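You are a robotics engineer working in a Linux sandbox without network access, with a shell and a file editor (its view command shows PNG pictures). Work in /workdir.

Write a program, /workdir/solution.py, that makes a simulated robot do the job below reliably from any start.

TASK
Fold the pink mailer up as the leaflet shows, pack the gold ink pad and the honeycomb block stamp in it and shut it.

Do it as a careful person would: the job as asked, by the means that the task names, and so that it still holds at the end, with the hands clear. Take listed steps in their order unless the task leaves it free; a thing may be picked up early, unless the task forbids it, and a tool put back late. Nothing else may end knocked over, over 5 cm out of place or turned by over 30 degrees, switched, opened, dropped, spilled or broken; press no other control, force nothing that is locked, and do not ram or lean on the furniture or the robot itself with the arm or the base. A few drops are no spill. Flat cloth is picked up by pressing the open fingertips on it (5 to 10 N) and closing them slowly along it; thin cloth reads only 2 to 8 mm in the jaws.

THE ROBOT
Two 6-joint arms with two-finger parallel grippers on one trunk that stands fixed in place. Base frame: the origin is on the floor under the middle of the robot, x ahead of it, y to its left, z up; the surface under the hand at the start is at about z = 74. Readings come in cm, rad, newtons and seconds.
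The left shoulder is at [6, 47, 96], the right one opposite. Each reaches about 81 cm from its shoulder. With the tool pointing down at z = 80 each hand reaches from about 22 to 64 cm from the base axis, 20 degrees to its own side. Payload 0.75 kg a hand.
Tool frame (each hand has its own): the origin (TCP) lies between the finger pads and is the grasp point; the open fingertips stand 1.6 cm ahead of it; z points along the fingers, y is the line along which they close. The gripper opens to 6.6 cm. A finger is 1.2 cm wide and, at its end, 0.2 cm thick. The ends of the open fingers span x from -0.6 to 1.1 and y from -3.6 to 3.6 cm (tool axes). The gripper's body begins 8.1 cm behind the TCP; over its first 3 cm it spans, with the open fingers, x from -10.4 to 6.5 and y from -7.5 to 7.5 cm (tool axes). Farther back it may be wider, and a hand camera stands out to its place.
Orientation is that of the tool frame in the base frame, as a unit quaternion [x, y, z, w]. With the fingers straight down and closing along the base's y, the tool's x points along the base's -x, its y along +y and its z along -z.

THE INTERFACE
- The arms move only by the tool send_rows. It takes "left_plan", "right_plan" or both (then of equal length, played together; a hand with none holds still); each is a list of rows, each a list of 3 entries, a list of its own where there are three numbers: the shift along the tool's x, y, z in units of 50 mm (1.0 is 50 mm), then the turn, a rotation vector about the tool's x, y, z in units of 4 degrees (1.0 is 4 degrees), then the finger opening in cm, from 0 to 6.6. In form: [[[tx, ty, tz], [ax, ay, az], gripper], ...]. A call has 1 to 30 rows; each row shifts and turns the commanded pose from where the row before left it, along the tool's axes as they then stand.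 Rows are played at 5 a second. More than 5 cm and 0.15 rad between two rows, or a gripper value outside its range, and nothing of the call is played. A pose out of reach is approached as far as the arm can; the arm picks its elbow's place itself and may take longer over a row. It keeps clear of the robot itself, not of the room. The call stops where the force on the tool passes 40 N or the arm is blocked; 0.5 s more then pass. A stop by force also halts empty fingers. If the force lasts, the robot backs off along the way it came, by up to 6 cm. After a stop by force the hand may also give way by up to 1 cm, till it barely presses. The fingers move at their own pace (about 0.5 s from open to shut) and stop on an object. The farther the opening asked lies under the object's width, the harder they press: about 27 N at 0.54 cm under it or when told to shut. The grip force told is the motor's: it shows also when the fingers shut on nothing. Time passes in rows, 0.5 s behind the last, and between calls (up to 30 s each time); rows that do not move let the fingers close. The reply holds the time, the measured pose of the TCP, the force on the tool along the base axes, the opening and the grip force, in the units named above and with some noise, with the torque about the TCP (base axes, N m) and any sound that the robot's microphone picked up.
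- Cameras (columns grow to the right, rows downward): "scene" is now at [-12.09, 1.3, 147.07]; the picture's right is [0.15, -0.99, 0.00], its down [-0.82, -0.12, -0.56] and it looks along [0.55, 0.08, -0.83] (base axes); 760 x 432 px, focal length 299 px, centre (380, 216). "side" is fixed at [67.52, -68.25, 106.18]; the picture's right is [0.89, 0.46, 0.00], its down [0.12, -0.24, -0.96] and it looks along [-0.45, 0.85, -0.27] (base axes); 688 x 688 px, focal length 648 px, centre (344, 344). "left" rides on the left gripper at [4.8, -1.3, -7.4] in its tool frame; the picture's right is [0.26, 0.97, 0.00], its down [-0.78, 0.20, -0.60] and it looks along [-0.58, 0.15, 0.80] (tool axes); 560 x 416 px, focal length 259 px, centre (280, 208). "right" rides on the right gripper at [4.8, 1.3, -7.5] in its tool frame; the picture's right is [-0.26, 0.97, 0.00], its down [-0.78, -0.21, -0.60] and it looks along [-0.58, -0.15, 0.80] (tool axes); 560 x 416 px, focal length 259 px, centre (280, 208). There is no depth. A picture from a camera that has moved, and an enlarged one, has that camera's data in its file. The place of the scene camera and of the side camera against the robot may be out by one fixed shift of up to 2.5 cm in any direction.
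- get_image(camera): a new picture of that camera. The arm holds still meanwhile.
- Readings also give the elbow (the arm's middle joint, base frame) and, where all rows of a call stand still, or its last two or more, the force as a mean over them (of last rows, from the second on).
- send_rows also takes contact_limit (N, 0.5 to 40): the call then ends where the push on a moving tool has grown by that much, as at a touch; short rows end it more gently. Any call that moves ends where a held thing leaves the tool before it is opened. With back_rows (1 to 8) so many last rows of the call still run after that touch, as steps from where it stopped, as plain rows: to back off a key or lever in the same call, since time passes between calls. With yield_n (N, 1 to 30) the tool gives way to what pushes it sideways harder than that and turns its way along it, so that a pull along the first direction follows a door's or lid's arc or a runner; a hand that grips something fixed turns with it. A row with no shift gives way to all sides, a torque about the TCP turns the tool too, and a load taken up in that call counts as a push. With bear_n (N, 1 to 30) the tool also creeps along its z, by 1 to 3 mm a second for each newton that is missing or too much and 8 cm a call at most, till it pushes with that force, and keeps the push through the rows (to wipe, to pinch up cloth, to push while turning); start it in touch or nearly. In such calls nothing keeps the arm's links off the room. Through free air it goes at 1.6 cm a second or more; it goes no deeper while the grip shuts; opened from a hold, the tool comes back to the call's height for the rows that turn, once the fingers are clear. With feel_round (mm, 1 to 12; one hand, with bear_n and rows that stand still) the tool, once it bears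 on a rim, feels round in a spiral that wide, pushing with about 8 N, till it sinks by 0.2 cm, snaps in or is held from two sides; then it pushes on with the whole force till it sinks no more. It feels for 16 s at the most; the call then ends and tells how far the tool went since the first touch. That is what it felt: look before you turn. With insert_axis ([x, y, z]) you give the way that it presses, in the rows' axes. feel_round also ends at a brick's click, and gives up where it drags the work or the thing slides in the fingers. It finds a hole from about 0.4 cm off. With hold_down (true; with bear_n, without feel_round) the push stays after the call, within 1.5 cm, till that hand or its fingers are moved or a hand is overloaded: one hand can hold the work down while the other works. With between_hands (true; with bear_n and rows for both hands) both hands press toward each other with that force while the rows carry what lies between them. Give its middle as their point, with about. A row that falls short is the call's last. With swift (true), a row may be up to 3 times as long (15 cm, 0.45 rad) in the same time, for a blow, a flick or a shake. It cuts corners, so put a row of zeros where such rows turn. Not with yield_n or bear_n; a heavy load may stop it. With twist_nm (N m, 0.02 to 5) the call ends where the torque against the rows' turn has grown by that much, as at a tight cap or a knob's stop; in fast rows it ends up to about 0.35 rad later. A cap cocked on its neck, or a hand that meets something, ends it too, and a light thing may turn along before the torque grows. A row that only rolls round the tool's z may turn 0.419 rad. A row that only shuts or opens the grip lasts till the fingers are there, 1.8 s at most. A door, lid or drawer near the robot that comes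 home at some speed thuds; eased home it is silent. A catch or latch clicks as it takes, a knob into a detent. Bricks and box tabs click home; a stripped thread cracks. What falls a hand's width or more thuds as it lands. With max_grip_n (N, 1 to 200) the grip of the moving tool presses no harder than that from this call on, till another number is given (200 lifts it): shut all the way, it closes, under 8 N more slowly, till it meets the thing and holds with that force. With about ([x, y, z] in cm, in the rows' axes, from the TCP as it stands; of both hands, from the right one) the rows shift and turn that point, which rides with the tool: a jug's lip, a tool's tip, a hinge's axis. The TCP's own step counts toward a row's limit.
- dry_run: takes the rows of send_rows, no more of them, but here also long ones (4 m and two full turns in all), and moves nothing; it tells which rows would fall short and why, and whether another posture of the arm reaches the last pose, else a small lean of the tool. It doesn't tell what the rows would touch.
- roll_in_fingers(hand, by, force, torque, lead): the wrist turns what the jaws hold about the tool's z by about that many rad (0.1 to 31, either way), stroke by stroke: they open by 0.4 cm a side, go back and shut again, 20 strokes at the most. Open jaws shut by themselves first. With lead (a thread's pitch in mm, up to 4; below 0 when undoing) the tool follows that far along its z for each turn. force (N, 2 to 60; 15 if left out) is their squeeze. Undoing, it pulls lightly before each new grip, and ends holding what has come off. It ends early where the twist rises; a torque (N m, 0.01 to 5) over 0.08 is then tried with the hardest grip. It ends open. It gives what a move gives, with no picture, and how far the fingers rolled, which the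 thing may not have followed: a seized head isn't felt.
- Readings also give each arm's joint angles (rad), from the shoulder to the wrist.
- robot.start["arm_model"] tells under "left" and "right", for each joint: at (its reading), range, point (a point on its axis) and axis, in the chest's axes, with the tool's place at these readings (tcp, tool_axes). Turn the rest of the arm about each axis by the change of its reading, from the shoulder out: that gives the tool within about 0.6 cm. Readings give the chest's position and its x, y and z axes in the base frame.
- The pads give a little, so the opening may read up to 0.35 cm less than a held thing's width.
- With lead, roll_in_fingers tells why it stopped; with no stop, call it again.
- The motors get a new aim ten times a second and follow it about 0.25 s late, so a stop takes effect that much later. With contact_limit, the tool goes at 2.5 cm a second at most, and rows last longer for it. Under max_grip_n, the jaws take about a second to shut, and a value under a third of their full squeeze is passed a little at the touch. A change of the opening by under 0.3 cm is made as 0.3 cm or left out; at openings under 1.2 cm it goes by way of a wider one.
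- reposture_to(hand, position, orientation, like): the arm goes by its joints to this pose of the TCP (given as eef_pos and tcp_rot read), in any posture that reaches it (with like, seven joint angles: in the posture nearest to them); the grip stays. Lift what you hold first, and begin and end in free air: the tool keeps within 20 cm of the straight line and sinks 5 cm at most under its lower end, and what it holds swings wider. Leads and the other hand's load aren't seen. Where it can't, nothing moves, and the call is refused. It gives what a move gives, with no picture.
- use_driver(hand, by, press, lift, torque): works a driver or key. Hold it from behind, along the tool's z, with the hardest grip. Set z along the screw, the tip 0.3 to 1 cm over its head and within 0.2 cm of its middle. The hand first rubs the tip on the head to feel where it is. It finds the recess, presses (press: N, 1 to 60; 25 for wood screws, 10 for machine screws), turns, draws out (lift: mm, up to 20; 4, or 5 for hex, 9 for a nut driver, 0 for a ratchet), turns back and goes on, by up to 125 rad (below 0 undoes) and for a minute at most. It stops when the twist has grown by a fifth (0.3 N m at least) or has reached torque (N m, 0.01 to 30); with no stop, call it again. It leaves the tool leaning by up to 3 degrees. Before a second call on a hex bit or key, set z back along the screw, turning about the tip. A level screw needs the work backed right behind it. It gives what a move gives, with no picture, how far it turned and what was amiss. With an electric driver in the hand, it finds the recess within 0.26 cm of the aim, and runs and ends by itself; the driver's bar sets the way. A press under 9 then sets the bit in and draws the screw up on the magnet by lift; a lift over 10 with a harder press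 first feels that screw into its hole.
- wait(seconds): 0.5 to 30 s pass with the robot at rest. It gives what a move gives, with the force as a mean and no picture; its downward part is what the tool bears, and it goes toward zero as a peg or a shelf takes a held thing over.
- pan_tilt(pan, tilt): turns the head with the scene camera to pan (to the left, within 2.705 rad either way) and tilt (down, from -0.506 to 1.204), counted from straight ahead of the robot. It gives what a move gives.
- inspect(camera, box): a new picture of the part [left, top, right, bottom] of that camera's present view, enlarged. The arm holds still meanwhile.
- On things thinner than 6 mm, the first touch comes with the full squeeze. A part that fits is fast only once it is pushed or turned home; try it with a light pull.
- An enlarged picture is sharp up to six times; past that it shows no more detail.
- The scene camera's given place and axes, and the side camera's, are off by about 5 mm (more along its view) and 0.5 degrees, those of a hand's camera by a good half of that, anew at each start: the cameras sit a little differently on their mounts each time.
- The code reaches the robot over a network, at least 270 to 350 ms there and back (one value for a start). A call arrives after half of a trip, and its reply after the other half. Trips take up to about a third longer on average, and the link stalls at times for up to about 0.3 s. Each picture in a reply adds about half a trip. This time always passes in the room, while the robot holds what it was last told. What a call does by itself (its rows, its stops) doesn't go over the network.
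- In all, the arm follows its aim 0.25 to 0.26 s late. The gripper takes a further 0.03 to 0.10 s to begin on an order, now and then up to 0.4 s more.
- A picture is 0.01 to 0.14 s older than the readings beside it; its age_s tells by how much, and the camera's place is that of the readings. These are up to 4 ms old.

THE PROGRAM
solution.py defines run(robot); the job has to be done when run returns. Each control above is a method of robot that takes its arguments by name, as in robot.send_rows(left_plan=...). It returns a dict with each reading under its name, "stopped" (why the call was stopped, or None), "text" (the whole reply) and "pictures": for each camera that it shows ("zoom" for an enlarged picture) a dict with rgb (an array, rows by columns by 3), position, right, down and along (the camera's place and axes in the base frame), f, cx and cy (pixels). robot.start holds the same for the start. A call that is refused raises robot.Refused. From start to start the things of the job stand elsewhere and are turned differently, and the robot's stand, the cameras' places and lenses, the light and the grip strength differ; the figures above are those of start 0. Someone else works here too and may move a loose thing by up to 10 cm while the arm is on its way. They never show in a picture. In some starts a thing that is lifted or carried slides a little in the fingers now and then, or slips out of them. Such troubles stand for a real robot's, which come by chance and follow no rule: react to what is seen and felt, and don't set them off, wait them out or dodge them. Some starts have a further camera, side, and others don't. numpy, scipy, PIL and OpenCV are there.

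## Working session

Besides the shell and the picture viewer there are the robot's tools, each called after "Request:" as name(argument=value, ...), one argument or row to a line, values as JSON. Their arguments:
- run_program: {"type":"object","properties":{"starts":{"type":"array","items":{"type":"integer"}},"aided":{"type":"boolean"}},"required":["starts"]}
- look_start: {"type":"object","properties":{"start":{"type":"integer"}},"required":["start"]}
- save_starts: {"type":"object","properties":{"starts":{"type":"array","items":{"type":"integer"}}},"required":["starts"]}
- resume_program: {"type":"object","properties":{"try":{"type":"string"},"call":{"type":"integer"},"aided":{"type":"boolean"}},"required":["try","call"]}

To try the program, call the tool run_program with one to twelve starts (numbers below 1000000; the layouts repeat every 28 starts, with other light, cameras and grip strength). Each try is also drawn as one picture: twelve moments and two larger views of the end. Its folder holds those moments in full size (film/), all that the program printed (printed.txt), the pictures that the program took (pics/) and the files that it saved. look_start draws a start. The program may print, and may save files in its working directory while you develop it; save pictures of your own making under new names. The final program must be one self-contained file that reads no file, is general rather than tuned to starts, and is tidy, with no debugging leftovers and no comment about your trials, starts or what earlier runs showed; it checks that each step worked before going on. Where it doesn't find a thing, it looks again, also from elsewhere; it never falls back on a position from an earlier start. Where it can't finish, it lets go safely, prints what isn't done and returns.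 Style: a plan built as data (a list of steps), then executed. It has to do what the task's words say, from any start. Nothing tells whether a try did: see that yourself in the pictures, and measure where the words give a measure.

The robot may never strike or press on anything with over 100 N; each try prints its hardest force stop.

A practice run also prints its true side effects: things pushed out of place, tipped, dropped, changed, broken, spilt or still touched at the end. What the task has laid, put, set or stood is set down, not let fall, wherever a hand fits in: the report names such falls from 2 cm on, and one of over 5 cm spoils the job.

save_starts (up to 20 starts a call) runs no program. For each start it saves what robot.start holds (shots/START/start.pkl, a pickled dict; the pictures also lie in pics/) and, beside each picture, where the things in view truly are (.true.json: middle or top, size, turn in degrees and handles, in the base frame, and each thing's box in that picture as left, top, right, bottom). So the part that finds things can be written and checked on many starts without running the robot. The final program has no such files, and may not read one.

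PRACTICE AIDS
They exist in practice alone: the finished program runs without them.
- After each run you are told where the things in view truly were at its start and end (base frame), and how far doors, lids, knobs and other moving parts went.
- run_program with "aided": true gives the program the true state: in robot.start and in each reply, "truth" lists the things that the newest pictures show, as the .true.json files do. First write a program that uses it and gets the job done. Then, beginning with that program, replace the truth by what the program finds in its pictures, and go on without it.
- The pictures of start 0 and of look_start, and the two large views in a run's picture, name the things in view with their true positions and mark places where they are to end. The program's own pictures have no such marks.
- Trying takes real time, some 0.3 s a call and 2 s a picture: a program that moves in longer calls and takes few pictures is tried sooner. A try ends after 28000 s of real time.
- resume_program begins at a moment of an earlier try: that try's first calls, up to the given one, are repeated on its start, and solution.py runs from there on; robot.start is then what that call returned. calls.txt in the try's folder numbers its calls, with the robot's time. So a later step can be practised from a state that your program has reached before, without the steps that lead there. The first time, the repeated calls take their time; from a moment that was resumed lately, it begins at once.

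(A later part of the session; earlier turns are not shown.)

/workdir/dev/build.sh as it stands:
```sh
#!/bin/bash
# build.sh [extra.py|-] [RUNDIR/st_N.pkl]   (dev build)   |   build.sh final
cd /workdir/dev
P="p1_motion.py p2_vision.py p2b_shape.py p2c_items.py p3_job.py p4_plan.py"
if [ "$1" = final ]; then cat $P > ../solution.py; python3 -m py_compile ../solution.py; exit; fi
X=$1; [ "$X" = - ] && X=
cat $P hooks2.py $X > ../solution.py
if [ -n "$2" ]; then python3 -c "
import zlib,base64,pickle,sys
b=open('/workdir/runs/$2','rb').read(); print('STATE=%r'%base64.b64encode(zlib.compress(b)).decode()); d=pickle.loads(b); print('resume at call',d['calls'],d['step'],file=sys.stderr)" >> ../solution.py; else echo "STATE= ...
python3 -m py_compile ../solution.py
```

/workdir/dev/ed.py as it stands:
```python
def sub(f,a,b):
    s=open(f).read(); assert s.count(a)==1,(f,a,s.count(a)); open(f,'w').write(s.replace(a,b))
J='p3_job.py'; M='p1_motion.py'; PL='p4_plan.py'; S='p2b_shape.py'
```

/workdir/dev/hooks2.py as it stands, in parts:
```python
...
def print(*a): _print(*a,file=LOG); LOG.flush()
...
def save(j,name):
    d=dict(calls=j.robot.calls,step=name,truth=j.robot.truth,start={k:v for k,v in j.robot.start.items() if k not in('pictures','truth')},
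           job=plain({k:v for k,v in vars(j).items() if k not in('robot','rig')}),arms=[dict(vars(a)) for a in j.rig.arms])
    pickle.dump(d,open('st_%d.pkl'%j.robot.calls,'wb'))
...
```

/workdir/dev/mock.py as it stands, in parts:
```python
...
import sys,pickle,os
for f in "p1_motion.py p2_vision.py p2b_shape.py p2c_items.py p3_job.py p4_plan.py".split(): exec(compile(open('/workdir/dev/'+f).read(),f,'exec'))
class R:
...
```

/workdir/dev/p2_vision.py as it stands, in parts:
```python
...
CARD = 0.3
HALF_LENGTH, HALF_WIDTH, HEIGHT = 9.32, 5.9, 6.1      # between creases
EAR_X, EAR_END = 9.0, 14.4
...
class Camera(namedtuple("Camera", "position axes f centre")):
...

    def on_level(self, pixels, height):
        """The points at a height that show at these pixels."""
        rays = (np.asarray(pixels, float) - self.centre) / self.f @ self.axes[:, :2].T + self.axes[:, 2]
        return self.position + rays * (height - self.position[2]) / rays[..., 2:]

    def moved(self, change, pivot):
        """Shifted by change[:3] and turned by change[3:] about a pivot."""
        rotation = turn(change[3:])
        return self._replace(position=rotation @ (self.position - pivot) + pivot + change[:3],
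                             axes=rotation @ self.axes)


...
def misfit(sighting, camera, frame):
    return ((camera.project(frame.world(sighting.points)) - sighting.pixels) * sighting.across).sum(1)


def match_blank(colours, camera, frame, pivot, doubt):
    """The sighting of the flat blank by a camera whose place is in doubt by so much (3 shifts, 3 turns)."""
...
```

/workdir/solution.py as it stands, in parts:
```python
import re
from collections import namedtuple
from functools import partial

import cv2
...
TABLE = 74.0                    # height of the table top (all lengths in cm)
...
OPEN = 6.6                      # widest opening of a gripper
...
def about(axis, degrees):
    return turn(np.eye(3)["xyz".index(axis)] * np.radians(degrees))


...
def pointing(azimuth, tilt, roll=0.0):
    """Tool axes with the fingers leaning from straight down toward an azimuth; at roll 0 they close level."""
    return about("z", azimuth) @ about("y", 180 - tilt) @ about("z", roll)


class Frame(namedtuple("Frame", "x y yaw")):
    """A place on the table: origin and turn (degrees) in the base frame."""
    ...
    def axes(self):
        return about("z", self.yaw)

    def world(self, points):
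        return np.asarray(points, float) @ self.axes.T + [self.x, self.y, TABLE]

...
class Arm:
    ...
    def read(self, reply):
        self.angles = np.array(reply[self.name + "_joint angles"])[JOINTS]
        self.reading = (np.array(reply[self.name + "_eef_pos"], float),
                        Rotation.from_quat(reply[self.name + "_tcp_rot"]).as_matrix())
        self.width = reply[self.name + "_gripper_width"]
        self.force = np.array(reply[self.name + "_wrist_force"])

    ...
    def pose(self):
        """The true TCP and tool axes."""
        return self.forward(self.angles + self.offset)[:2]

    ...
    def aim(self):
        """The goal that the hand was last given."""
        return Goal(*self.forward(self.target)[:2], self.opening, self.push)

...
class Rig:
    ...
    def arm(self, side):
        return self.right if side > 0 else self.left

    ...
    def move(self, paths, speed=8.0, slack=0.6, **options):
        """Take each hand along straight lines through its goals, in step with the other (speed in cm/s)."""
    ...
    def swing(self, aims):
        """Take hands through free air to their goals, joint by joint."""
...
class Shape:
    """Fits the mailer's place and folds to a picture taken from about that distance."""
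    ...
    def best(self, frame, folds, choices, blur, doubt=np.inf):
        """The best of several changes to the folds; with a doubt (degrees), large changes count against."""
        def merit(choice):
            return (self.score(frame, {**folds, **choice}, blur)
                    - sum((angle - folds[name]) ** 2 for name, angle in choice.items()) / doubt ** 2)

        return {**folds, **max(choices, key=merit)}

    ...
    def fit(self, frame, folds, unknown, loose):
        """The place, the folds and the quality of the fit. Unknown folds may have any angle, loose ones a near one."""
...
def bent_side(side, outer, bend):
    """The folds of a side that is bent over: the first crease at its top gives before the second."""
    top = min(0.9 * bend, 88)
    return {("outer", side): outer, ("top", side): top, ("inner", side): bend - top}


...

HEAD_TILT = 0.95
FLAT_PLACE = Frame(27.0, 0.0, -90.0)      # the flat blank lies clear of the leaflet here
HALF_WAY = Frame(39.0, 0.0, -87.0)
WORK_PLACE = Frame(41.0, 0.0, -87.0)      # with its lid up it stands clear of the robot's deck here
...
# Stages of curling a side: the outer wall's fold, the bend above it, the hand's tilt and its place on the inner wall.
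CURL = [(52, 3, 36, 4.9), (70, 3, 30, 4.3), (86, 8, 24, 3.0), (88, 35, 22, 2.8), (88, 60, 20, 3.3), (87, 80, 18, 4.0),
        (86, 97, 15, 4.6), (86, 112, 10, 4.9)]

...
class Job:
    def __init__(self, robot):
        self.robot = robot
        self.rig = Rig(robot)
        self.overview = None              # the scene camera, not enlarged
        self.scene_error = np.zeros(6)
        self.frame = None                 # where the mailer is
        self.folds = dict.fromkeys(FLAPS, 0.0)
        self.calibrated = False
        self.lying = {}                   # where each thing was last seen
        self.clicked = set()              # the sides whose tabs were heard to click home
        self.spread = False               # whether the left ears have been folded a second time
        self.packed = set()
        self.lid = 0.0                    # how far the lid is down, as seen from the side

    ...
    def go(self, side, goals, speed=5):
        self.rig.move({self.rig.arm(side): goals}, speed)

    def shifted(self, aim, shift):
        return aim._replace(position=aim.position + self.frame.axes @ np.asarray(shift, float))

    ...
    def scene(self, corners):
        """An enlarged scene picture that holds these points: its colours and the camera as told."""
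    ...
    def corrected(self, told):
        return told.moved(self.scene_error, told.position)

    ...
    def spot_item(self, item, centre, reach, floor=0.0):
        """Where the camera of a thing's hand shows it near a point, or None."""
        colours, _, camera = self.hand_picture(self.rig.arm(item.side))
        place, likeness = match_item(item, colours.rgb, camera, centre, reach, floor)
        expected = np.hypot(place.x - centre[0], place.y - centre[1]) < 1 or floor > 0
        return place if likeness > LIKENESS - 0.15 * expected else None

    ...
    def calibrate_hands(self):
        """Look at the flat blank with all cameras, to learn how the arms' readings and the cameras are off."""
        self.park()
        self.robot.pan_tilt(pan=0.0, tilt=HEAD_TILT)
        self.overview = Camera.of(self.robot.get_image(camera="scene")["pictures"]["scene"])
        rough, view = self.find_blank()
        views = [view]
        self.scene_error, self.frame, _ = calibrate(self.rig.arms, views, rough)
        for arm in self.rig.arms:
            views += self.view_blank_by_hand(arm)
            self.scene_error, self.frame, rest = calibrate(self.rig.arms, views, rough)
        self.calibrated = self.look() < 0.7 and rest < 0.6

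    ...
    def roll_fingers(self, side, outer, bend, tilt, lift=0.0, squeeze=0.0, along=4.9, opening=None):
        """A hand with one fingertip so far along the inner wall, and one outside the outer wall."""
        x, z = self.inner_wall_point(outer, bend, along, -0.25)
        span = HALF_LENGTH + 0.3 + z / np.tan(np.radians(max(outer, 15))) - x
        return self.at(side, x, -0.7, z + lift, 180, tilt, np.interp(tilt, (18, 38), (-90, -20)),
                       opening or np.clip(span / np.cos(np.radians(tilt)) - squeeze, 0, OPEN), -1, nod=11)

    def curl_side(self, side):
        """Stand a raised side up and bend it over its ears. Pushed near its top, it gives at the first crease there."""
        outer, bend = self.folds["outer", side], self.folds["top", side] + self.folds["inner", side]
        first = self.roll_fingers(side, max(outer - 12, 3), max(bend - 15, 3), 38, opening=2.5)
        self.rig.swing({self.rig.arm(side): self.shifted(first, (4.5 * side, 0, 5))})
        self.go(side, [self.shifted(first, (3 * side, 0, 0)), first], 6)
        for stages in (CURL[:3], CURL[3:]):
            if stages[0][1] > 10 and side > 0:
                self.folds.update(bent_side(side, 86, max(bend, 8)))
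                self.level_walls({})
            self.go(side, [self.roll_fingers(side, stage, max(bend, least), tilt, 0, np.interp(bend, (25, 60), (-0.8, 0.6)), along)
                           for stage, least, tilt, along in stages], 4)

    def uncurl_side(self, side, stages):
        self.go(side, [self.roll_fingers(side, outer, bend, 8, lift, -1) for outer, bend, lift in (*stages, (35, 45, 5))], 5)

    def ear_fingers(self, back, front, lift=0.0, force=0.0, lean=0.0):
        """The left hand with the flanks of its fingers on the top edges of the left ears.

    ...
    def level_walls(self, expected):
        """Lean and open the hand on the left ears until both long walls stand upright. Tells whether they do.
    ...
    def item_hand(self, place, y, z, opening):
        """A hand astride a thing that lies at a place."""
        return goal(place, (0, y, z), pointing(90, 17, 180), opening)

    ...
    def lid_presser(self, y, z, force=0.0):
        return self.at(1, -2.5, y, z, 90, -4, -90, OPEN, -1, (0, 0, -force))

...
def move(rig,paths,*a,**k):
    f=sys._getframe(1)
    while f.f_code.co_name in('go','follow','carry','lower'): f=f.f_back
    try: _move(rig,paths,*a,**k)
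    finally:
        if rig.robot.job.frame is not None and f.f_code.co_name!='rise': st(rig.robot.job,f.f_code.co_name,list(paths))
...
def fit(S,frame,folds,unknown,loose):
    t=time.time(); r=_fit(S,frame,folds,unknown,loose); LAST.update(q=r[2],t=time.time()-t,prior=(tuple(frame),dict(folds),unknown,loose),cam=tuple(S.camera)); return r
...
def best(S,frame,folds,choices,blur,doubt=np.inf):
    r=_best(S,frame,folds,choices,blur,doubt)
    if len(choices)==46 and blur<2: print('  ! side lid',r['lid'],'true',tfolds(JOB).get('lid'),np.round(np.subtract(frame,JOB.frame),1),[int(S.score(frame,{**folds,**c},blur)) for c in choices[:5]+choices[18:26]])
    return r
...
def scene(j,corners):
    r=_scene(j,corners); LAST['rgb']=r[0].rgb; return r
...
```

```bash
cd /workdir/dev; python3 - <<'P'
from ed import *
s=open(J).read()
a=s.index('    def curl_side(self, side):'); b=s.index('    def uncurl_side(')
s=s[:a]+'''    def curl_side(self, side):
        """Stand a raised side up and bend it over its ears. Pushed near its top, it gives at the first crease there."""
        def curl(stages):
            squeeze = np.interp(bend, (25, 60), (-0.8, 0.6))
            self.go(side, [self.roll_fingers(side, fold, max(bend, least), tilt, 0, squeeze, along)
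                           for fold, least, tilt, along in stages], 4)

        outer, bend = self.folds["outer", side], self.folds["top", side] + self.folds["inner", side]
        first = self.roll_fingers(side, max(outer - 12, 3), max(bend - 15, 3), 38, opening=2.5)
        self.rig.swing({self.rig.arm(side): self.shifted(first, (4.5 * side, 0, 5))})
        self.go(side, [self.shifted(first, (3 * side, 0, 0)), first], 6)
        curl(STAND_UP)
        if side > 0:
            self.folds.update(bent_side(side, 86, max(bend, 8)))
            self.level_walls({})
        curl(BEND_OVER)

'''+s[b:]
open(J,'w').write(s)
sub(J,'''CURL = [(52, 3, 36, 4.9), (70, 3, 30, 4.3), (86, 8, 24, 3.0), (88, 35, 22, 2.8), (88, 60, 20, 3.3), (87, 80, 18, 4.0),
        (86, 97, 15, 4.6), (86, 112, 10, 4.9)]''','''STAND_UP = [(52, 3, 36, 4.9), (70, 3, 30, 4.3), (86, 8, 24, 3.0)]
BEND_OVER = [(88, 35, 22, 2.8), (88, 60, 20, 3.3), (87, 80, 18, 4.0), (86, 97, 15, 4.6), (86, 112, 10, 4.9)]''')
sub(J,'''HEAD_TILT = 0.95
''','''HEAD_TILT = 0.95
HEAD_PANS = (0.0, 0.25, -0.25)            # tried in turn if the blank is not found
''')
sub(J,'''        self.overview = None ''','''        self.pans = cycle(HEAD_PANS)
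        self.overview = None ''')
sub(J,'pan_tilt(pan=0.0,','pan_tilt(pan=next(self.pans),')
sub(M,'''import re
from collections import namedtuple
from functools import partial
''','''"""Fold the pink mailer as its leaflet shows, pack the ink pad and the stamp in it, and shut it.

The flat blank serves as a target for calibrating the arms and cameras. After each step of the plan, a model of the
mailer with all its creases is fitted to a new picture; that tells whether the step has worked and where to go next.
"""
import re
from collections import namedtuple
from functools import partial
from itertools import cycle
''')
sub('p2_vision.py','HALF_LENGTH, HALF_WIDTH, HEIGHT = 9.32, 5.9, 6.1      # between creases','HALF_LENGTH, HALF_WIDTH = 9.32, 5.9      # of the bottom, between its creases')
P
sed -i "s/if k not in('robot','rig')/if k not in('robot','rig','pans')/" hooks2.py
./build.sh final; python3 - <<'P'
import ast,re,collections
src=open('/workdir/solution.py').read(); t=ast.parse(src)
names=set()
for n in ast.walk(t):
    if isinstance(n,(ast.FunctionDef,ast.ClassDef)): names.add(n.name)
    if isinstance(n,ast.Name) and isinstance(n.ctx,ast.Store): names.add(n.id)
    if isinstance(n,ast.Attribute) and isinstance(n.ctx,ast.Store): names.add(n.attr)
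    if isinstance(n,ast.arg): names.add(n.arg)
c=collections.Counter(re.findall(r'\w+',src))
print([n for n in names if c[n]<2]); print([n for n in ('force','length','slot') if c[n]<3])
for f in ast.walk(t):
    if isinstance(f,ast.FunctionDef):
        used={n.id for n in ast.walk(f) if isinstance(n,ast.Name) and isinstance(n.ctx,ast.Load)}
        st={n.id for n in ast.walk(f) if isinstance(n,ast.Name) and isinstance(n.ctx,ast.Store)}|{a.arg for a in f.args.args}
        u=st-used-{'_','self','cls'}
        if u: print(f.name,u)
L=src.split('\n'); print(len(L))
for i,l in enumerate(L):
    if len(l)>120: print(i+1,len(l),l.strip()[:200])
P
```

```text
['on_level', 'run']
[]
1685
536 122 """Set the arms' joint offsets and camera mounts. Gives the scene camera's error, the blank's place and the misfit."""
548 124 return np.concatenate([misfit(v.sighting, camera, frame)[::2] for v, camera in zip(views, cameras)] + [1.5 * guess])
620 126 (length * np.where(cut, 1, 0.5))[on_outline], points[dashed], (length * np.minimum(1.5 * facing, 1))[dashed])
657 123 frame = Frame(*minimize(lambda place: -self.agreement(edges, Frame(*place), blur), frame, method="Nelder-Mead",
710 128 return [{name: angle, (f"{name} ear", 1): ear} for angle in np.arange(0, 91, 4 * fineness(name)) for ear in (5, 22, 40)]
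766 121 cells = np.stack(np.meshgrid(centre[0] + steps, centre[1] + steps, [TABLE + floor + item.height], indexing="ij"), -1)
770 123 dark = np.minimum(cv2.morphologyEx(view, cv2.MORPH_BLACKHAT, np.ones((int(item.span / cell) | 1,) * 2)), item.contrast)
784 123 return likeness[best] * abs(total[best]), Frame(*cells[best[0] + half, best[1] + half, 0, :2], yaw), likeness[best]
888 123 self.rig.move({arm: [aim, aim, aim._replace(position=aim.position - 9 * aim.axes[:, 2])]}, 5, slack=np.inf)
927 122 colours, told = self.scene(np.vstack([frame.world(points) + (x, y, 0) for x in (-3, 3) for y in (-3, 3)]))
928 132 last, (frame, found, quality) = frame, Shape(colours, self.corrected(told)).fit(frame, folds, list(expected), loose)
962 123 sighting = match_blank(colours, camera, self.frame, arm.pose()[0], np.array([1.5, 1.5, 0.7, 0.05, 0.05, 0.05]))
986 130 self.rig.swing({self.rig.arm(item.side): self.item_hand(Frame(x, -item.side * y, -90 + 60 * item.side), 0, 20, OPEN)})
1149 125 self.go(1, [self.wall_finger(end, 8.2, angle, 2.5 + 0.055 * angle) for angle in np.linspace(10, 96 + 6 * end, 9)], 4)
1150 122 self.go(1, [self.wall_finger(end, 8.8, angle) for angle in (80, 60, 40, 25)] + [self.wall_finger(end, 17, 25)], 7)
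1163 124 self.go(1, [self.wall_finger(end, 7.8, angle) for angle in (135, 110, 85, 60)] + [self.wall_finger(end, 17, 60)], 7)
1243 122 self.go(side, [tip(np.interp(angle, (0, 40, 105), (10.4, 9.9, 9.5)), angle, np.interp(angle, (40, 105), (42, 25)))
1274 125 self.go(side, [self.roll_fingers(side, outer, bend, 8, lift, -1) for outer, bend, lift in (*stages, (35, 45, 5))], 5)
1287 124 """Draw the left ears together, which stands the long walls up and brings the right ears low enough to roll over."""
1303 123 self.look({"back": back, "front": front, **bent_side(1, 45, bend), **{(ear, -1): 70 for ear in EARS.values()}})
1348 130 aim = self.at(side, np.clip(side * x, 8.3, 9.3), -0.6, max(z - sink, 0.8), 180, tilt, -90, push=(0, 0, -push), nod=11)
1442 123 self.carry(item, [self.item_hand(self.beside_box(item, 19, -3), 0, 9.5, 0), self.item_hand(slot, -1.4, 9.5, 0)], 8)
1485 121 return goal(self.frame, (-x, HALF_WIDTH + 0.45 + y, z), pointing(0, 65, 0) @ about("x", 19), push=(0, -force, 0))
1502 124 self.go(side, [self.wing_finger(side, angle, min(1 + angle / 30, 5) * (angle < 130), 1) for angle in angles], 4)
1512 124 left: [self.backstop(0, 4.2, np.interp(tuck, (85, 105), (0, 4))) for _, tuck, _ in stages]}, 3)
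1535 128 self.go(1, [self.lid_presser(y, z - 0.2, 2), self.lid_presser(y - 0.6, 6.4, 10), self.lid_presser(y - 0.6, 6.4, 12)], 3)
```

```bash
cd /workdir/dev; python3 - <<'P'
from ed import *
V='p2_vision.py'; I='p2c_items.py'
s=open(V).read(); a=s.index('    def on_level('); b=s.index('    def moved('); open(V,'w').write(s[:a]+s[b:])
sub(V,'''"""Set the arms' joint offsets and camera mounts. Gives the scene camera's error, the blank's place and the misfit."""''','''"""Set the arms' joint offsets and camera mounts.

    Gives the scene camera's error, the blank's place and the misfit that is left."""''')
sub(V,'''        return np.concatenate([misfit(v.sighting, camera, frame)[::2] for v, camera in zip(views, cameras)] + [1.5 * guess])''','''        rims = [misfit(v.sighting, camera, frame)[::2] for v, camera in zip(views, cameras)]
        return np.concatenate(rims + [1.5 * guess])''')
sub(S,'''[on_outline], points[dashed], (length''','''[on_outline],
                 points[dashed], (length''')
sub(S,'''blur), frame, method="Nelder-Mead",
                                    options={"initial_simplex": simplex, "xatol": 0.02, "fatol": 0.1}).x)''','''blur), frame,
                                    method="Nelder-Mead",
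                                    options={"initial_simplex": simplex, "xatol": 0.02, "fatol": 0.1}).x)''')
sub(S,'''ear} for angle in np.arange(0, 91, 4''','''ear}
                for angle in np.arange(0, 91, 4''')
sub(I,'''    cells = np.stack(np.meshgrid(centre[0] + steps, centre[1] + steps, [TABLE + floor + item.height], indexing="ij"), -1)''','''    level = TABLE + floor + item.height
    cells = np.stack(np.meshgrid(centre[0] + steps, centre[1] + steps, [level], indexing="ij"), -1)''')
sub(I,'''    dark = np.minimum(cv2.morphologyEx(view, cv2.MORPH_BLACKHAT, np.ones((int(item.span / cell) | 1,) * 2)), item.contrast)''','''    window = np.ones((int(item.span / cell) | 1,) * 2)
    dark = np.minimum(cv2.morphologyEx(view, cv2.MORPH_BLACKHAT, window), item.contrast)''')
sub(I,'''        return likeness[best] * abs(total[best]), Frame(*cells[best[0] + half, best[1] + half, 0, :2], yaw), likeness[best]''','''        place = Frame(*cells[best[0] + half, best[1] + half, 0, :2], yaw)
        return likeness[best] * abs(total[best]), place, likeness[best]''')
sub(J,'''                self.rig.move({arm: [aim, aim, aim._replace(position=aim.position - 9 * aim.axes[:, 2])]}, 5, slack=np.inf)''','''                clear = aim._replace(position=aim.position - 9 * aim.axes[:, 2])
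                self.rig.move({arm: [aim, aim, clear]}, 5, slack=np.inf)''')
sub(J,'''                colours, told = self.scene(np.vstack([frame.world(points) + (x, y, 0) for x in (-3, 3) for y in (-3, 3)]))
                last, (frame, found, quality) = frame, Shape(colours, self.corrected(told)).fit(frame, folds, list(expected), loose)
''','''                last, corners = frame, frame.world(points)
                colours, told = self.scene(np.vstack([corners + (x, y, 0) for x in (-3, 3) for y in (-3, 3)]))
                frame, found, quality = Shape(colours, self.corrected(told)).fit(last, folds, list(expected), loose)
''')
sub(J,'''            sighting = match_blank(colours, camera, self.frame, arm.pose()[0], np.array([1.5, 1.5, 0.7, 0.05, 0.05, 0.05]))''','''            doubt = np.array([1.5, 1.5, 0.7, 0.05, 0.05, 0.05])
            sighting = match_blank(colours, camera, self.frame, arm.pose()[0], doubt)''')
sub(J,'''            self.rig.swing({self.rig.arm(item.side): self.item_hand(Frame(x, -item.side * y, -90 + 60 * item.side), 0, 20, OPEN)})
            place = self.spot_item(item, (x, -item.side * y), 16)''','''            centre = Frame(x, -item.side * y, -90 + 60 * item.side)
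            self.rig.swing({self.rig.arm(item.side): self.item_hand(centre, 0, 20, OPEN)})
            place = self.spot_item(item, centre, 16)''')
sub(J,'''2.5 + 0.055 * angle) for angle in''','''2.5 + 0.055 * angle)
                    for angle in''')
sub(J,'''(80, 60, 40, 25)] + [self''','''(80, 60, 40, 25)]
                + [self''')
sub(J,'''(135, 110, 85, 60)] + [self''','''(135, 110, 85, 60)]
                + [self''')
sub(J,'''(10.4, 9.9, 9.5)), angle, np.interp(angle, (40, 105), (42, 25)))
                       for angle in''','''(10.4, 9.9, 9.5)), angle,
                           np.interp(angle, (40, 105), (42, 25))) for angle in''')
sub(J,'''8, lift, -1) for outer, bend, lift in''','''8, lift, -1)
                       for outer, bend, lift in''')
sub(J,'''"""Draw the left ears together, which stands the long walls up and brings the right ears low enough to roll over."""''','''"""Draw the left ears together. That stands the long walls up, and the right ears low enough to roll over."""''')
sub(J,'''**bent_side(1, 45, bend), **{(ear, -1): 70''','''**bent_side(1, 45, bend),
                       **{(ear, -1): 70''')
sub(J,'''180, tilt, -90, push=(0, 0, -push), nod=11)
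            self.rig.move({arm: [aim] * 3}''','''180, tilt, -90,
                          push=(0, 0, -push), nod=11)
            self.rig.move({arm: [aim] * 3}''')
sub(J,'''0, 9.5, 0), self.item_hand(slot, -1.4, 9.5, 0)], 8)''','''0, 9.5, 0),
                          self.item_hand(slot, -1.4, 9.5, 0)], 8)''')
sub(J,'''pointing(0, 65, 0) @ about("x", 19), push=(0, -force, 0))''','''pointing(0, 65) @ about("x", 19), push=(0, -force, 0))''')
sub(J,'''(angle < 130), 1) for angle in angles], 4)''','''(angle < 130), 1)
                           for angle in angles], 4)''')
sub(J,'''np.interp(tuck, (85, 105), (0, 4))) for _, tuck, _ in stages]}, 3)''','''np.interp(tuck, (85, 105), (0, 4)))
                                    for _, tuck, _ in stages]}, 3)''')
sub(J,'''[self.lid_presser(y, z - 0.2, 2), self.lid_presser(y - 0.6, 6.4, 10), self.lid_presser(y - 0.6, 6.4, 12)], 3)''','''[self.lid_presser(y, z - 0.2, 2)] + [self.lid_presser(y - 0.6, 6.4, push) for push in (10, 12)], 3)''')
P
python3 mock.py 1 | tr '\n' ' '; ./build.sh final; awk 'length>120' ../solution.py; grep -nE "open\(|pickle|truth|print\(" ../solution.py; cp ../solution.py /workdir/dev/final_v1.py
```

```text
0 (0, 0, 0) [] 1 (2, 0, 5) [] 2 (-2, 0, -5) [] 3 (2, 2, -5) [] 4 (-2, -2, 5) [] 5 (0, 2, 5) [] 6 (0, -2, -5) [] 781:        pattern = cv2.GaussianBlur(np.float32(item.print(points)), (0, 0), 0.8)
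1575:            print(f"Could not take the lid down: {trouble}")
1665:        print(f"Could not {step.name}: {trouble}")
1690:            print(f"Cannot go on: {trouble}")
1699:        print("Not done: " + "; ".join(step.name for step in undone))
1701:        print("The mailer is folded, packed and shut.")
```

Request:
run_program(
  starts=[112,113,114,115,116,117],
)

```text
start 112: the program ran to its end; ended at 1283 s after 910 calls; force stops 0; side effects: none; picture: runs/096_start112/film.png
truly, at the start (base frame, cm): pink mailer middle [25.8, 13.6, 74.1], turned -64.0 degrees; gold ink pad middle [34.8, 40.5, 74.9], turned 41.0 degrees; pink mailer inside top [26.1, 13.8, 74.3], turned -64.0 degrees; honeycomb block stamp middle [31.3, -25.3, 74.9], turned 76.0 degrees; pink mailer left lid wing middle [37.1, 30.9, 74.1], turned to 0.0 degrees (shut 90.0, open 0.0); pink mailer left back ear middle [28.5, 27.9, 74.1], turned to 0.0 degrees (shut 90.0, open 0.0); pink mailer right wall top middle [32.8, -0.5, 74.1], turned to 0.0 degrees (shut 90.0, open 0.0); pink mailer right outer wall middle [31.3, 2.5, 74.1], turned to -0.0 degrees (shut 90.0, open 0.0); pink mailer right inner wall middle [34.2, -3.5, 74.1], turned to 0.0 degrees (shut 90.0, open 0.0); pink mailer right front ear middle [23.0, -0.7, 74.1], turned to -0.0 degrees (shut 90.0, open 0.0); pink mailer lid middle [41.7, 21.5, 74.1], turned to -0.0 degrees (shut 90.0, open 0.0); pink mailer back wall middle [33.8, 17.6, 74.1], turned to -0.0 degrees (shut 90.0, open 0.0); pink mailer left outer wall middle [20.3, 24.7, 74.1], turned to -0.0 degrees (shut 90.0, open 0.0); pink mailer left wall top middle [18.8, 27.8, 74.1], turned to 0.0 degrees (shut 90.0, open 0.0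); pink mailer left inner wall middle [17.3, 30.8, 74.1], turned to 0.0 degrees (shut 90.0, open 0.0); pink mailer right back ear middle [38.8, 7.1, 74.1], turned to 0.0 degrees (shut 90.0, open 0.0)
truly, at the end (base frame, cm): pink mailer middle [36.5, -3.7, 74.1], turned -86.0 degrees; gold ink pad middle [37.7, -0.2, 75.2], turned -87.0 degrees; pink mailer inside top [36.9, -3.6, 74.3], turned -86.0 degrees; honeycomb block stamp middle [37.2, -7.2, 75.2], turned 93.0 degrees; pink mailer right wall top middle [37.1, -12.7, 80.3], turned to 81.5 degrees (shut 90.0, open 0.0); pink mailer right front ear middle [33.7, -12.9, 77.1], turned to 89.5 degrees (shut 90.0, open 0.0); pink mailer right outer wall middle [37.1, -13.0, 77.2], turned to 89.6 degrees (shut 90.0, open 0.0); pink mailer right inner wall middle [37.0, -12.3, 77.4], turned to 97.7 degrees (shut 90.0, open 0.0); pink mailer right lid wing middle [37.0, -11.7, 77.8], turned to 94.4 degrees (shut 90.0, open 0.0); pink mailer right back ear middle [40.3, -12.4, 77.0], turned to 89.5 degrees (shut 90.0, open 0.0); pink mailer left wall top middle [35.9, 5.4, 80.3], turned to 80.9 degrees (shut 90.0, open 0.0); pink mailer left outer wall middle [35.9, 5.7, 77.2], turned to 89.6 degrees (shut 90.0, open 0.0); pink mailer left front ear middle [32.6, 5.1, 77.1], turned to 89.5 degrees (shut 90.0, open 0.0); pink mailer lid middle [36.5, -3.7, 80.0], turned to 91.0 degrees (shut 90.0, open 0.0); pink mailer left inner wall middle [36.0, 5.0, 77.4], turned to 98.3 degrees (shut 90.0, open 0.0); pink mailer front wall middle [30.6, -4.0, 77.2], turned to 89.1 degrees (shut 90.0, open 0.0)
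truly, parts that move: pink mailer left lid wing turns from 90 (shut) to 0 (open) degrees: 0 at the start, -1 to 172 on the way, 94.4 at the end; pink mailer left back ear turns from 90 (shut) to 0 (open) degrees: 0 at the start, -0.1 to 162.3 on the way, 89.5 at the end; pink mailer right wall top turns from 90 (shut) to 0 (open) degrees: 0 at the start, 0 to 99.2 on the way, 81.5 at the end; pink mailer right outer wall turns from 90 (shut) to 0 (open) degrees: -0 at the start, -0.1 to 92.5 on the way, 89.6 at the end; pink mailer right inner wall turns from 90 (shut) to 0 (open) degrees: 0 at the start, -1.6 to 113.4 on the way, 97.7 at the end; pink mailer right front ear turns from 90 (shut) to 0 (open) degrees: -0 at the start, -17.7 to 145.3 on the way, 89.5 at the end; pink mailer lid turns from 90 (shut) to 0 (open) degrees: -0 at the start, -5.2 to 91.1 on the way, 91 at the end; pink mailer back wall turns from 90 (shut) to 0 (open) degrees: -0 at the start, -0 to 130.3 on the way, 91.3 at the end
The mailer is folded, packed and shut.

start 113: the program ran to its end; ended at 1458 s after 993 calls; force stops 0; side effects: none; picture: runs/096_start113/film.png
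truly, at the start (base frame, cm): pink mailer middle [29.4, 6.6, 74.1], turned -91.0 degrees; gold ink pad middle [40.6, 30.8, 74.9], turned -169.0 degrees; pink mailer inside top [29.8, 6.6, 74.3], turned -91.0 degrees; honeycomb block stamp middle [33.1, -26.1, 74.9], turned -55.0 degrees; pink mailer right wall top middle [29.2, -9.1, 74.1], turned to 0.0 degrees (shut 90.0, open 0.0); pink mailer right outer wall middle [29.2, -5.8, 74.1], turned to -0.0 degrees (shut 90.0, open 0.0); pink mailer right inner wall middle [29.2, -12.5, 74.1], turned to 0.0 degrees (shut 90.0, open 0.0); pink mailer left back ear middle [38.3, 18.2, 74.1], turned to 0.0 degrees (shut 90.0, open 0.0); pink mailer left lid wing middle [47.3, 16.9, 74.1], turned to 0.0 degrees (shut 90.0, open 0.0); pink mailer left inner wall middle [29.6, 25.8, 74.1], turned to 0.0 degrees (shut 90.0, open 0.0); pink mailer right front ear middle [20.4, -4.9, 74.1], turned to -0.0 degrees (shut 90.0, open 0.0); pink mailer right back ear middle [38.0, -5.1, 74.1], turned to 0.0 degrees (shut 90.0, open 0.0); pink mailer left wall top middle [29.5, 22.4, 74.1], turned to 0.0 degrees (shut 90.0, open 0.0); pink mailer left outer wall middle [29.5, 19.0, 74.1], turned to -0.0 degrees (shut 90.0, open 0.0); pink mailer front wall middle [20.4, 6.7, 74.1], turned to 0.0 degrees (shut 90.0, open 0.0); pink mailer back wall middle [38.3, 6.5, 74.1], turned to -0.0 degrees (shut 90.0, open 0.0)
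truly, at the end (base frame, cm): pink mailer middle [35.5, -2.1, 74.1], turned -81.0 degrees; gold ink pad middle [35.5, 1.5, 75.2], turned 100.0 degrees; pink mailer inside top [35.9, -2.1, 74.3], turned -81.0 degrees; honeycomb block stamp middle [36.1, -5.4, 75.2], turned 99.0 degrees; pink mailer right wall top middle [36.9, -11.0, 80.3], turned to 81.0 degrees (shut 90.0, open 0.0); pink mailer right front ear middle [33.6, -11.5, 77.1], turned to 89.5 degrees (shut 90.0, open 0.0); pink mailer right outer wall middle [37.0, -11.4, 77.2], turned to 89.6 degrees (shut 90.0, open 0.0); pink mailer right inner wall middle [36.9, -10.7, 77.4], turned to 98.2 degrees (shut 90.0, open 0.0); pink mailer right lid wing middle [36.8, -10.1, 77.8], turned to 92.5 degrees (shut 90.0, open 0.0); pink mailer right back ear middle [40.1, -10.5, 77.0], turned to 89.5 degrees (shut 90.0, open 0.0); pink mailer left wall top middle [34.1, 6.8, 80.3], turned to 81.4 degrees (shut 90.0, open 0.0); pink mailer left outer wall middle [34.0, 7.1, 77.2], turned to 89.6 degrees (shut 90.0, open 0.0); pink mailer left back ear middle [37.3, 7.3, 77.0], turned to 89.5 degrees (shut 90.0, open 0.0); pink mailer left front ear middle [30.8, 6.2, 77.1], turned to 89.5 degrees (shut 90.0, open 0.0); pink mailer left inner wall middle [34.1, 6.4, 77.4], turned to 97.9 degrees (shut 90.0, open 0.0); pink mailer left lid wing middle [34.3, 5.8, 77.8], turned to 94.7 degrees (shut 90.0, open 0.0)
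truly, parts that move: pink mailer right wall top turns from 90 (shut) to 0 (open) degrees: 0 at the start, 0 to 98.2 on the way, 81 at the end; pink mailer right outer wall turns from 90 (shut) to 0 (open) degrees: -0 at the start, -0.1 to 94.6 on the way, 89.6 at the end; pink mailer right inner wall turns from 90 (shut) to 0 (open) degrees: 0 at the start, 0 to 111.3 on the way, 98.2 at the end; pink mailer left back ear turns from 90 (shut) to 0 (open) degrees: 0 at the start, -0.2 to 155.7 on the way, 89.5 at the end; pink mailer left lid wing turns from 90 (shut) to 0 (open) degrees: 0 at the start, 0 to 172 on the way, 94.7 at the end; pink mailer left inner wall turns from 90 (shut) to 0 (open) degrees: 0 at the start, -0.1 to 110.6 on the way, 97.9 at the end; pink mailer right front ear turns from 90 (shut) to 0 (open) degrees: -0 at the start, -21.3 to 148.1 on the way, 89.5 at the end; pink mailer right back ear turns from 90 (shut) to 0 (open) degrees: 0 at the start, -13.1 to 143.1 on the way, 89.5 at the end
Could not move the gold ink pad out of the way: the gold ink pad is not where it was
The mailer is folded, packed and shut.

start 114: the program ran to its end; ended at 1349 s after 908 calls; force stops 0; side effects: none; picture: runs/096_start114/film.png
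truly, at the start (base frame, cm): pink mailer middle [35.4, 0.7, 74.1], turned -120.0 degrees; gold ink pad middle [45.2, 31.0, 74.9], turned -143.0 degrees; pink mailer inside top [35.8, 0.5, 74.3], turned -120.0 degrees; honeycomb block stamp middle [46.5, -35.9, 74.9], turned 25.0 degrees; pink mailer left front ear middle [33.7, 15.2, 74.1], turned to -0.0 degrees (shut 90.0, open 0.0); pink mailer right back ear middle [37.1, -13.8, 74.1], turned to 0.0 degrees (shut 90.0, open 0.0); pink mailer right outer wall middle [29.1, -10.0, 74.1], turned to -0.0 degrees (shut 90.0, open 0.0); pink mailer front wall middle [27.7, 5.2, 74.1], turned to 0.0 degrees (shut 90.0, open 0.0); pink mailer right wall top middle [27.4, -12.9, 74.1], turned to 0.0 degrees (shut 90.0, open 0.0); pink mailer left outer wall middle [41.7, 11.4, 74.1], turned to -0.0 degrees (shut 90.0, open 0.0); pink mailer right inner wall middle [25.7, -15.8, 74.1], turned to 0.0 degrees (shut 90.0, open 0.0); pink mailer left wall top middle [43.4, 14.3, 74.1], turned to 0.0 degrees (shut 90.0, open 0.0); pink mailer left inner wall middle [45.1, 17.2, 74.1], turned to 0.0 degrees (shut 90.0, open 0.0); pink mailer right lid wing middle [45.5, -17.4, 74.1], turned to 0.0 degrees (shut 90.0, open 0.0); pink mailer back wall middle [43.1, -3.9, 74.1], turned to -0.0 degrees (shut 90.0, open 0.0); pink mailer right front ear middle [21.9, -4.8, 74.1], turned to -0.0 degrees (shut 90.0, open 0.0)
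truly, at the end (base frame, cm): pink mailer middle [34.1, -3.5, 74.1], turned -84.0 degrees; gold ink pad middle [34.6, 0.4, 75.2], turned 95.0 degrees; pink mailer inside top [34.5, -3.4, 74.3], turned -84.0 degrees; honeycomb block stamp middle [35.0, -6.5, 75.2], turned 96.0 degrees; pink mailer right wall top middle [35.0, -12.4, 80.3], turned to 82.0 degrees (shut 90.0, open 0.0); pink mailer right front ear middle [31.7, -12.8, 77.1], turned to 89.5 degrees (shut 90.0, open 0.0); pink mailer right outer wall middle [35.0, -12.8, 77.2], turned to 89.6 degrees (shut 90.0, open 0.0); pink mailer right inner wall middle [34.9, -12.1, 77.3], turned to 97.3 degrees (shut 90.0, open 0.0); pink mailer right lid wing middle [34.9, -11.4, 77.8], turned to 94.5 degrees (shut 90.0, open 0.0); pink mailer right back ear middle [38.2, -12.1, 77.0], turned to 89.5 degrees (shut 90.0, open 0.0); pink mailer left wall top middle [33.2, 5.5, 80.3], turned to 80.5 degrees (shut 90.0, open 0.0); pink mailer lid middle [34.1, -3.5, 80.0], turned to 91.0 degrees (shut 90.0, open 0.0); pink mailer left outer wall middle [33.2, 5.8, 77.2], turned to 89.6 degrees (shut 90.0, open 0.0); pink mailer front wall middle [28.2, -4.0, 77.2], turned to 89.1 degrees (shut 90.0, open 0.0); pink mailer tuck flap middle [28.5, -4.0, 77.1], turned to 88.5 degrees (shut 90.0, open 0.0); pink mailer left front ear middle [29.9, 5.2, 77.1], turned to 89.5 degrees (shut 90.0, open 0.0)
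truly, parts that move: pink mailer left front ear turns from 90 (shut) to 0 (open) degrees: -0 at the start, -15.1 to 153.5 on the way, 89.5 at the end; pink mailer right back ear turns from 90 (shut) to 0 (open) degrees: 0 at the start, -13.9 to 145.6 on the way, 89.5 at the end; pink mailer right outer wall turns from 90 (shut) to 0 (open) degrees: -0 at the start, -0.1 to 95.9 on the way, 89.6 at the end; pink mailer front wall turns from 90 (shut) to 0 (open) degrees: 0 at the start, 0 to 142.4 on the way, 89.1 at the end; pink mailer right wall top turns from 90 (shut) to 0 (open) degrees: 0 at the start, 0 to 98.9 on the way, 82 at the end; pink mailer left outer wall turns from 90 (shut) to 0 (open) degrees: -0 at the start, -0.1 to 90.4 on the way, 89.6 at the end; pink mailer right inner wall turns from 90 (shut) to 0 (open) degrees: 0 at the start, 0 to 108.8 on the way, 97.3 at the end; pink mailer left wall top turns from 90 (shut) to 0 (open) degrees: 0 at the start, 0 to 99.1 on the way, 80.5 at the end
The mailer is folded, packed and shut.

start 115: the program ran to its end; ended at 1358 s after 911 calls; force stops 0; side effects: none; picture: runs/096_start115/film.png
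truly, at the start (base frame, cm): pink mailer middle [29.5, 0.7, 74.1], turned -120.0 degrees; gold ink pad middle [39.5, 32.0, 74.9], turned 152.0 degrees; pink mailer inside top [29.8, 0.5, 74.3], turned -120.0 degrees; honeycomb block stamp middle [36.8, -35.5, 74.9], turned -96.0 degrees; pink mailer left outer wall middle [35.6, 11.5, 74.1], turned to -0.0 degrees (shut 90.0, open 0.0); pink mailer left wall top middle [37.3, 14.4, 74.1], turned to 0.0 degrees (shut 90.0, open 0.0); pink mailer left front ear middle [27.6, 15.1, 74.1], turned to -0.0 degrees (shut 90.0, open 0.0); pink mailer left inner wall middle [39.0, 17.3, 74.1], turned to 0.0 degrees (shut 90.0, open 0.0); pink mailer right lid wing middle [39.8, -17.2, 74.1], turned to 0.0 degrees (shut 90.0, open 0.0); pink mailer left back ear middle [42.9, 6.4, 74.1], turned to 0.0 degrees (shut 90.0, open 0.0); pink mailer right back ear middle [31.4, -13.8, 74.1], turned to 0.0 degrees (shut 90.0, open 0.0); pink mailer front wall middle [21.7, 5.1, 74.1], turned to 0.0 degrees (shut 90.0, open 0.0); pink mailer back wall middle [37.3, -3.8, 74.1], turned to -0.0 degrees (shut 90.0, open 0.0); pink mailer lid middle [44.9, -8.1, 74.1], turned to -0.0 degrees (shut 90.0, open 0.0); pink mailer right wall top middle [21.7, -13.0, 74.1], turned to 0.0 degrees (shut 90.0, open 0.0); pink mailer right outer wall middle [23.3, -10.1, 74.1], turned to -0.0 degrees (shut 90.0, open 0.0)
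truly, at the end (base frame, cm): pink mailer middle [34.1, -3.7, 74.1], turned -86.0 degrees; gold ink pad middle [34.2, -0.4, 75.2], turned 94.0 degrees; pink mailer inside top [34.5, -3.7, 74.3], turned -86.0 degrees; honeycomb block stamp middle [34.8, -7.2, 75.2], turned -85.0 degrees; pink mailer right wall top middle [34.7, -12.7, 80.3], turned to 82.3 degrees (shut 90.0, open 0.0); pink mailer right front ear middle [31.4, -12.9, 77.1], turned to 89.5 degrees (shut 90.0, open 0.0); pink mailer right outer wall middle [34.8, -13.0, 77.2], turned to 89.6 degrees (shut 90.0, open 0.0); pink mailer right inner wall middle [34.7, -12.3, 77.3], turned to 97.0 degrees (shut 90.0, open 0.0); pink mailer right lid wing middle [34.7, -11.7, 77.8], turned to 95.4 degrees (shut 90.0, open 0.0); pink mailer right back ear middle [37.9, -12.4, 77.0], turned to 89.5 degrees (shut 90.0, open 0.0); pink mailer left wall top middle [33.4, 5.3, 80.3], turned to 81.0 degrees (shut 90.0, open 0.0); pink mailer left outer wall middle [33.4, 5.6, 77.2], turned to 89.6 degrees (shut 90.0, open 0.0); pink mailer left front ear middle [30.1, 5.0, 77.1], turned to 89.5 degrees (shut 90.0, open 0.0); pink mailer lid middle [34.1, -3.7, 80.0], turned to 91.0 degrees (shut 90.0, open 0.0); pink mailer left inner wall middle [33.4, 4.9, 77.4], turned to 98.3 degrees (shut 90.0, open 0.0); pink mailer left back ear middle [36.6, 5.5, 77.0], turned to 89.5 degrees (shut 90.0, open 0.0)
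truly, parts that move: pink mailer left outer wall turns from 90 (shut) to 0 (open) degrees: -0 at the start, -0.1 to 90.4 on the way, 89.6 at the end; pink mailer left wall top turns from 90 (shut) to 0 (open) degrees: 0 at the start, 0 to 97.7 on the way, 81 at the end; pink mailer left front ear turns from 90 (shut) to 0 (open) degrees: -0 at the start, -12.5 to 153.2 on the way, 89.5 at the end; pink mailer left inner wall turns from 90 (shut) to 0 (open) degrees: 0 at the start, -2.3 to 108.2 on the way, 98.3 at the end; pink mailer right lid wing turns from 90 (shut) to 0 (open) degrees: 0 at the start, -22.1 to 172 on the way, 95.4 at the end; pink mailer left back ear turns from 90 (shut) to 0 (open) degrees: 0 at the start, -0.1 to 161.6 on the way, 89.5 at the end; pink mailer right back ear turns from 90 (shut) to 0 (open) degrees: 0 at the start, -12.7 to 140.9 on the way, 89.5 at the end; pink mailer front wall turns from 90 (shut) to 0 (open) degrees: 0 at the start, 0 to 140.9 on the way, 89.1 at the end
The mailer is folded, packed and shut.

start 116: the program ran to its end; ended at 1304 s after 892 calls; force stops 0; side effects: none; picture: runs/096_start116/film.png
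truly, at the start (base frame, cm): pink mailer middle [30.9, 6.7, 74.1], turned -73.0 degrees; gold ink pad middle [40.7, 38.8, 74.9], turned 117.0 degrees; pink mailer inside top [31.2, 6.8, 74.3], turned -73.0 degrees; honeycomb block stamp middle [40.3, -26.8, 74.9], turned -157.0 degrees; pink mailer right wall top middle [35.6, -8.3, 74.1], turned to 0.0 degrees (shut 90.0, open 0.0); pink mailer right inner wall middle [36.6, -11.5, 74.1], turned to 0.0 degrees (shut 90.0, open 0.0); pink mailer right outer wall middle [34.6, -5.1, 74.1], turned to -0.0 degrees (shut 90.0, open 0.0); pink mailer left back ear middle [35.8, 20.4, 74.1], turned to 0.0 degrees (shut 90.0, open 0.0); pink mailer right front ear middle [25.9, -7.0, 74.1], turned to -0.0 degrees (shut 90.0, open 0.0); pink mailer left lid wing middle [44.8, 22.0, 74.1], turned to 0.0 degrees (shut 90.0, open 0.0); pink mailer left wall top middle [26.2, 21.8, 74.1], turned to 0.0 degrees (shut 90.0, open 0.0); pink mailer left inner wall middle [25.2, 25.0, 74.1], turned to 0.0 degrees (shut 90.0, open 0.0); pink mailer right back ear middle [42.7, -1.7, 74.1], turned to 0.0 degrees (shut 90.0, open 0.0); pink mailer left outer wall middle [27.2, 18.6, 74.1], turned to -0.0 degrees (shut 90.0, open 0.0); pink mailer back wall middle [39.4, 9.4, 74.1], turned to -0.0 degrees (shut 90.0, open 0.0); pink mailer lid middle [47.8, 12.0, 74.1], turned to -0.0 degrees (shut 90.0, open 0.0)
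truly, at the end (base frame, cm): pink mailer middle [34.6, -3.8, 74.1], turned -86.0 degrees; gold ink pad middle [35.0, -0.2, 75.2], turned 93.0 degrees; pink mailer inside top [35.0, -3.7, 74.3], turned -86.0 degrees; honeycomb block stamp middle [34.9, -7.0, 75.2], turned -87.0 degrees; pink mailer right wall top middle [35.2, -12.8, 80.3], turned to 82.2 degrees (shut 90.0, open 0.0); pink mailer right front ear middle [31.9, -13.0, 77.1], turned to 89.5 degrees (shut 90.0, open 0.0); pink mailer right outer wall middle [35.2, -13.1, 77.2], turned to 89.6 degrees (shut 90.0, open 0.0); pink mailer right inner wall middle [35.2, -12.4, 77.3], turned to 97.1 degrees (shut 90.0, open 0.0); pink mailer right lid wing middle [35.1, -11.8, 77.8], turned to 95.0 degrees (shut 90.0, open 0.0); pink mailer right back ear middle [38.4, -12.5, 77.0], turned to 89.5 degrees (shut 90.0, open 0.0); pink mailer left wall top middle [33.9, 5.2, 80.3], turned to 80.3 degrees (shut 90.0, open 0.0); pink mailer left outer wall middle [33.9, 5.6, 77.2], turned to 89.6 degrees (shut 90.0, open 0.0); pink mailer left front ear middle [30.6, 5.0, 77.1], turned to 89.5 degrees (shut 90.0, open 0.0); pink mailer lid middle [34.6, -3.8, 80.0], turned to 91.0 degrees (shut 90.0, open 0.0); pink mailer left inner wall middle [34.0, 4.8, 77.4], turned to 98.9 degrees (shut 90.0, open 0.0); pink mailer left back ear middle [37.1, 5.4, 77.0], turned to 89.5 degrees (shut 90.0, open 0.0)
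truly, parts that move: pink mailer right wall top turns from 90 (shut) to 0 (open) degrees: 0 at the start, 0 to 98.6 on the way, 82.2 at the end; pink mailer right inner wall turns from 90 (shut) to 0 (open) degrees: 0 at the start, 0 to 111 on the way, 97.1 at the end; pink mailer right outer wall turns from 90 (shut) to 0 (open) degrees: -0 at the start, -0.1 to 94.6 on the way, 89.6 at the end; pink mailer left back ear turns from 90 (shut) to 0 (open) degrees: 0 at the start, -0.1 to 155.8 on the way, 89.5 at the end; pink mailer right front ear turns from 90 (shut) to 0 (open) degrees: -0 at the start, -18.2 to 144.6 on the way, 89.5 at the end; pink mailer left lid wing turns from 90 (shut) to 0 (open) degrees: 0 at the start, 0 to 172 on the way, 95.5 at the end; pink mailer left wall top turns from 90 (shut) to 0 (open) degrees: 0 at the start, 0 to 98.8 on the way, 80.3 at the end; pink mailer left inner wall turns from 90 (shut) to 0 (open) degrees: 0 at the start, -0.1 to 113.1 on the way, 98.9 at the end
The mailer is folded, packed and shut.

start 117: the program ran to its end; ended at 1341 s after 952 calls; force stops 0; side effects: none; picture: runs/096_start117/film.png
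truly, at the start (base frame, cm): pink mailer middle [29.3, 9.4, 74.1], turned -123.0 degrees; gold ink pad middle [36.3, 35.9, 74.9], turned -114.0 degrees; pink mailer inside top [29.7, 9.1, 74.3], turned -123.0 degrees; honeycomb block stamp middle [39.4, -25.8, 74.9], turned -63.0 degrees; pink mailer left inner wall middle [39.8, 25.3, 74.1], turned to 0.0 degrees (shut 90.0, open 0.0); pink mailer left wall top middle [38.0, 22.5, 74.1], turned to 0.0 degrees (shut 90.0, open 0.0); pink mailer left outer wall middle [36.1, 19.7, 74.1], turned to -0.0 degrees (shut 90.0, open 0.0); pink mailer left front ear middle [28.3, 23.9, 74.1], turned to -0.0 degrees (shut 90.0, open 0.0); pink mailer right back ear middle [30.3, -5.2, 74.1], turned to 0.0 degrees (shut 90.0, open 0.0); pink mailer right outer wall middle [22.5, -1.0, 74.1], turned to -0.0 degrees (shut 90.0, open 0.0); pink mailer right wall top middle [20.7, -3.8, 74.1], turned to 0.0 degrees (shut 90.0, open 0.0); pink mailer right inner wall middle [18.8, -6.6, 74.1], turned to 0.0 degrees (shut 90.0, open 0.0); pink mailer left back ear middle [43.1, 14.2, 74.1], turned to 0.0 degrees (shut 90.0, open 0.0); pink mailer back wall middle [36.8, 4.4, 74.1], turned to -0.0 degrees (shut 90.0, open 0.0); pink mailer right lid wing middle [38.5, -9.2, 74.1], turned to 0.0 degrees (shut 90.0, open 0.0); pink mailer right front ear middle [15.6, 4.5, 74.1], turned to -0.0 degrees (shut 90.0, open 0.0)
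truly, at the end (base frame, cm): pink mailer middle [34.7, -3.3, 74.1], turned -88.0 degrees; gold ink pad middle [34.8, 0.2, 75.2], turned 93.0 degrees; pink mailer inside top [35.1, -3.3, 74.3], turned -88.0 degrees; honeycomb block stamp middle [34.9, -6.7, 75.2], turned -88.0 degrees; pink mailer right wall top middle [35.0, -12.3, 80.3], turned to 82.0 degrees (shut 90.0, open 0.0); pink mailer right front ear middle [31.7, -12.5, 77.1], turned to 89.5 degrees (shut 90.0, open 0.0); pink mailer right outer wall middle [35.1, -12.7, 77.2], turned to 89.6 degrees (shut 90.0, open 0.0); pink mailer right inner wall middle [35.0, -12.0, 77.3], turned to 97.3 degrees (shut 90.0, open 0.0); pink mailer right lid wing middle [35.0, -11.4, 77.8], turned to 94.0 degrees (shut 90.0, open 0.0); pink mailer right back ear middle [38.3, -12.2, 77.0], turned to 89.5 degrees (shut 90.0, open 0.0); pink mailer left wall top middle [34.4, 5.7, 80.3], turned to 80.3 degrees (shut 90.0, open 0.0); pink mailer left outer wall middle [34.3, 6.0, 77.2], turned to 89.6 degrees (shut 90.0, open 0.0); pink mailer left front ear middle [31.0, 5.5, 77.1], turned to 89.5 degrees (shut 90.0, open 0.0); pink mailer left inner wall middle [34.4, 5.3, 77.4], turned to 98.9 degrees (shut 90.0, open 0.0); pink mailer left back ear middle [37.6, 5.8, 77.0], turned to 89.5 degrees (shut 90.0, open 0.0); pink mailer left lid wing middle [34.4, 4.7, 77.8], turned to 94.3 degrees (shut 90.0, open 0.0)
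truly, parts that move: pink mailer left inner wall turns from 90 (shut) to 0 (open) degrees: 0 at the start, -1.6 to 106.7 on the way, 98.9 at the end; pink mailer left wall top turns from 90 (shut) to 0 (open) degrees: 0 at the start, 0 to 99.1 on the way, 80.3 at the end; pink mailer left outer wall turns from 90 (shut) to 0 (open) degrees: -0 at the start, -0.3 to 90.4 on the way, 89.6 at the end; pink mailer left front ear turns from 90 (shut) to 0 (open) degrees: -0 at the start, -18 to 157.5 on the way, 89.5 at the end; pink mailer right back ear turns from 90 (shut) to 0 (open) degrees: 0 at the start, -10.8 to 142.9 on the way, 89.5 at the end; pink mailer right outer wall turns from 90 (shut) to 0 (open) degrees: -0 at the start, -0.1 to 96.3 on the way, 89.6 at the end; pink mailer right wall top turns from 90 (shut) to 0 (open) degrees: 0 at the start, 0 to 98.7 on the way, 82 at the end; pink mailer right inner wall turns from 90 (shut) to 0 (open) degrees: 0 at the start, 0 to 111.2 on the way, 97.3 at the end
The mailer is folded, packed and shut.
```

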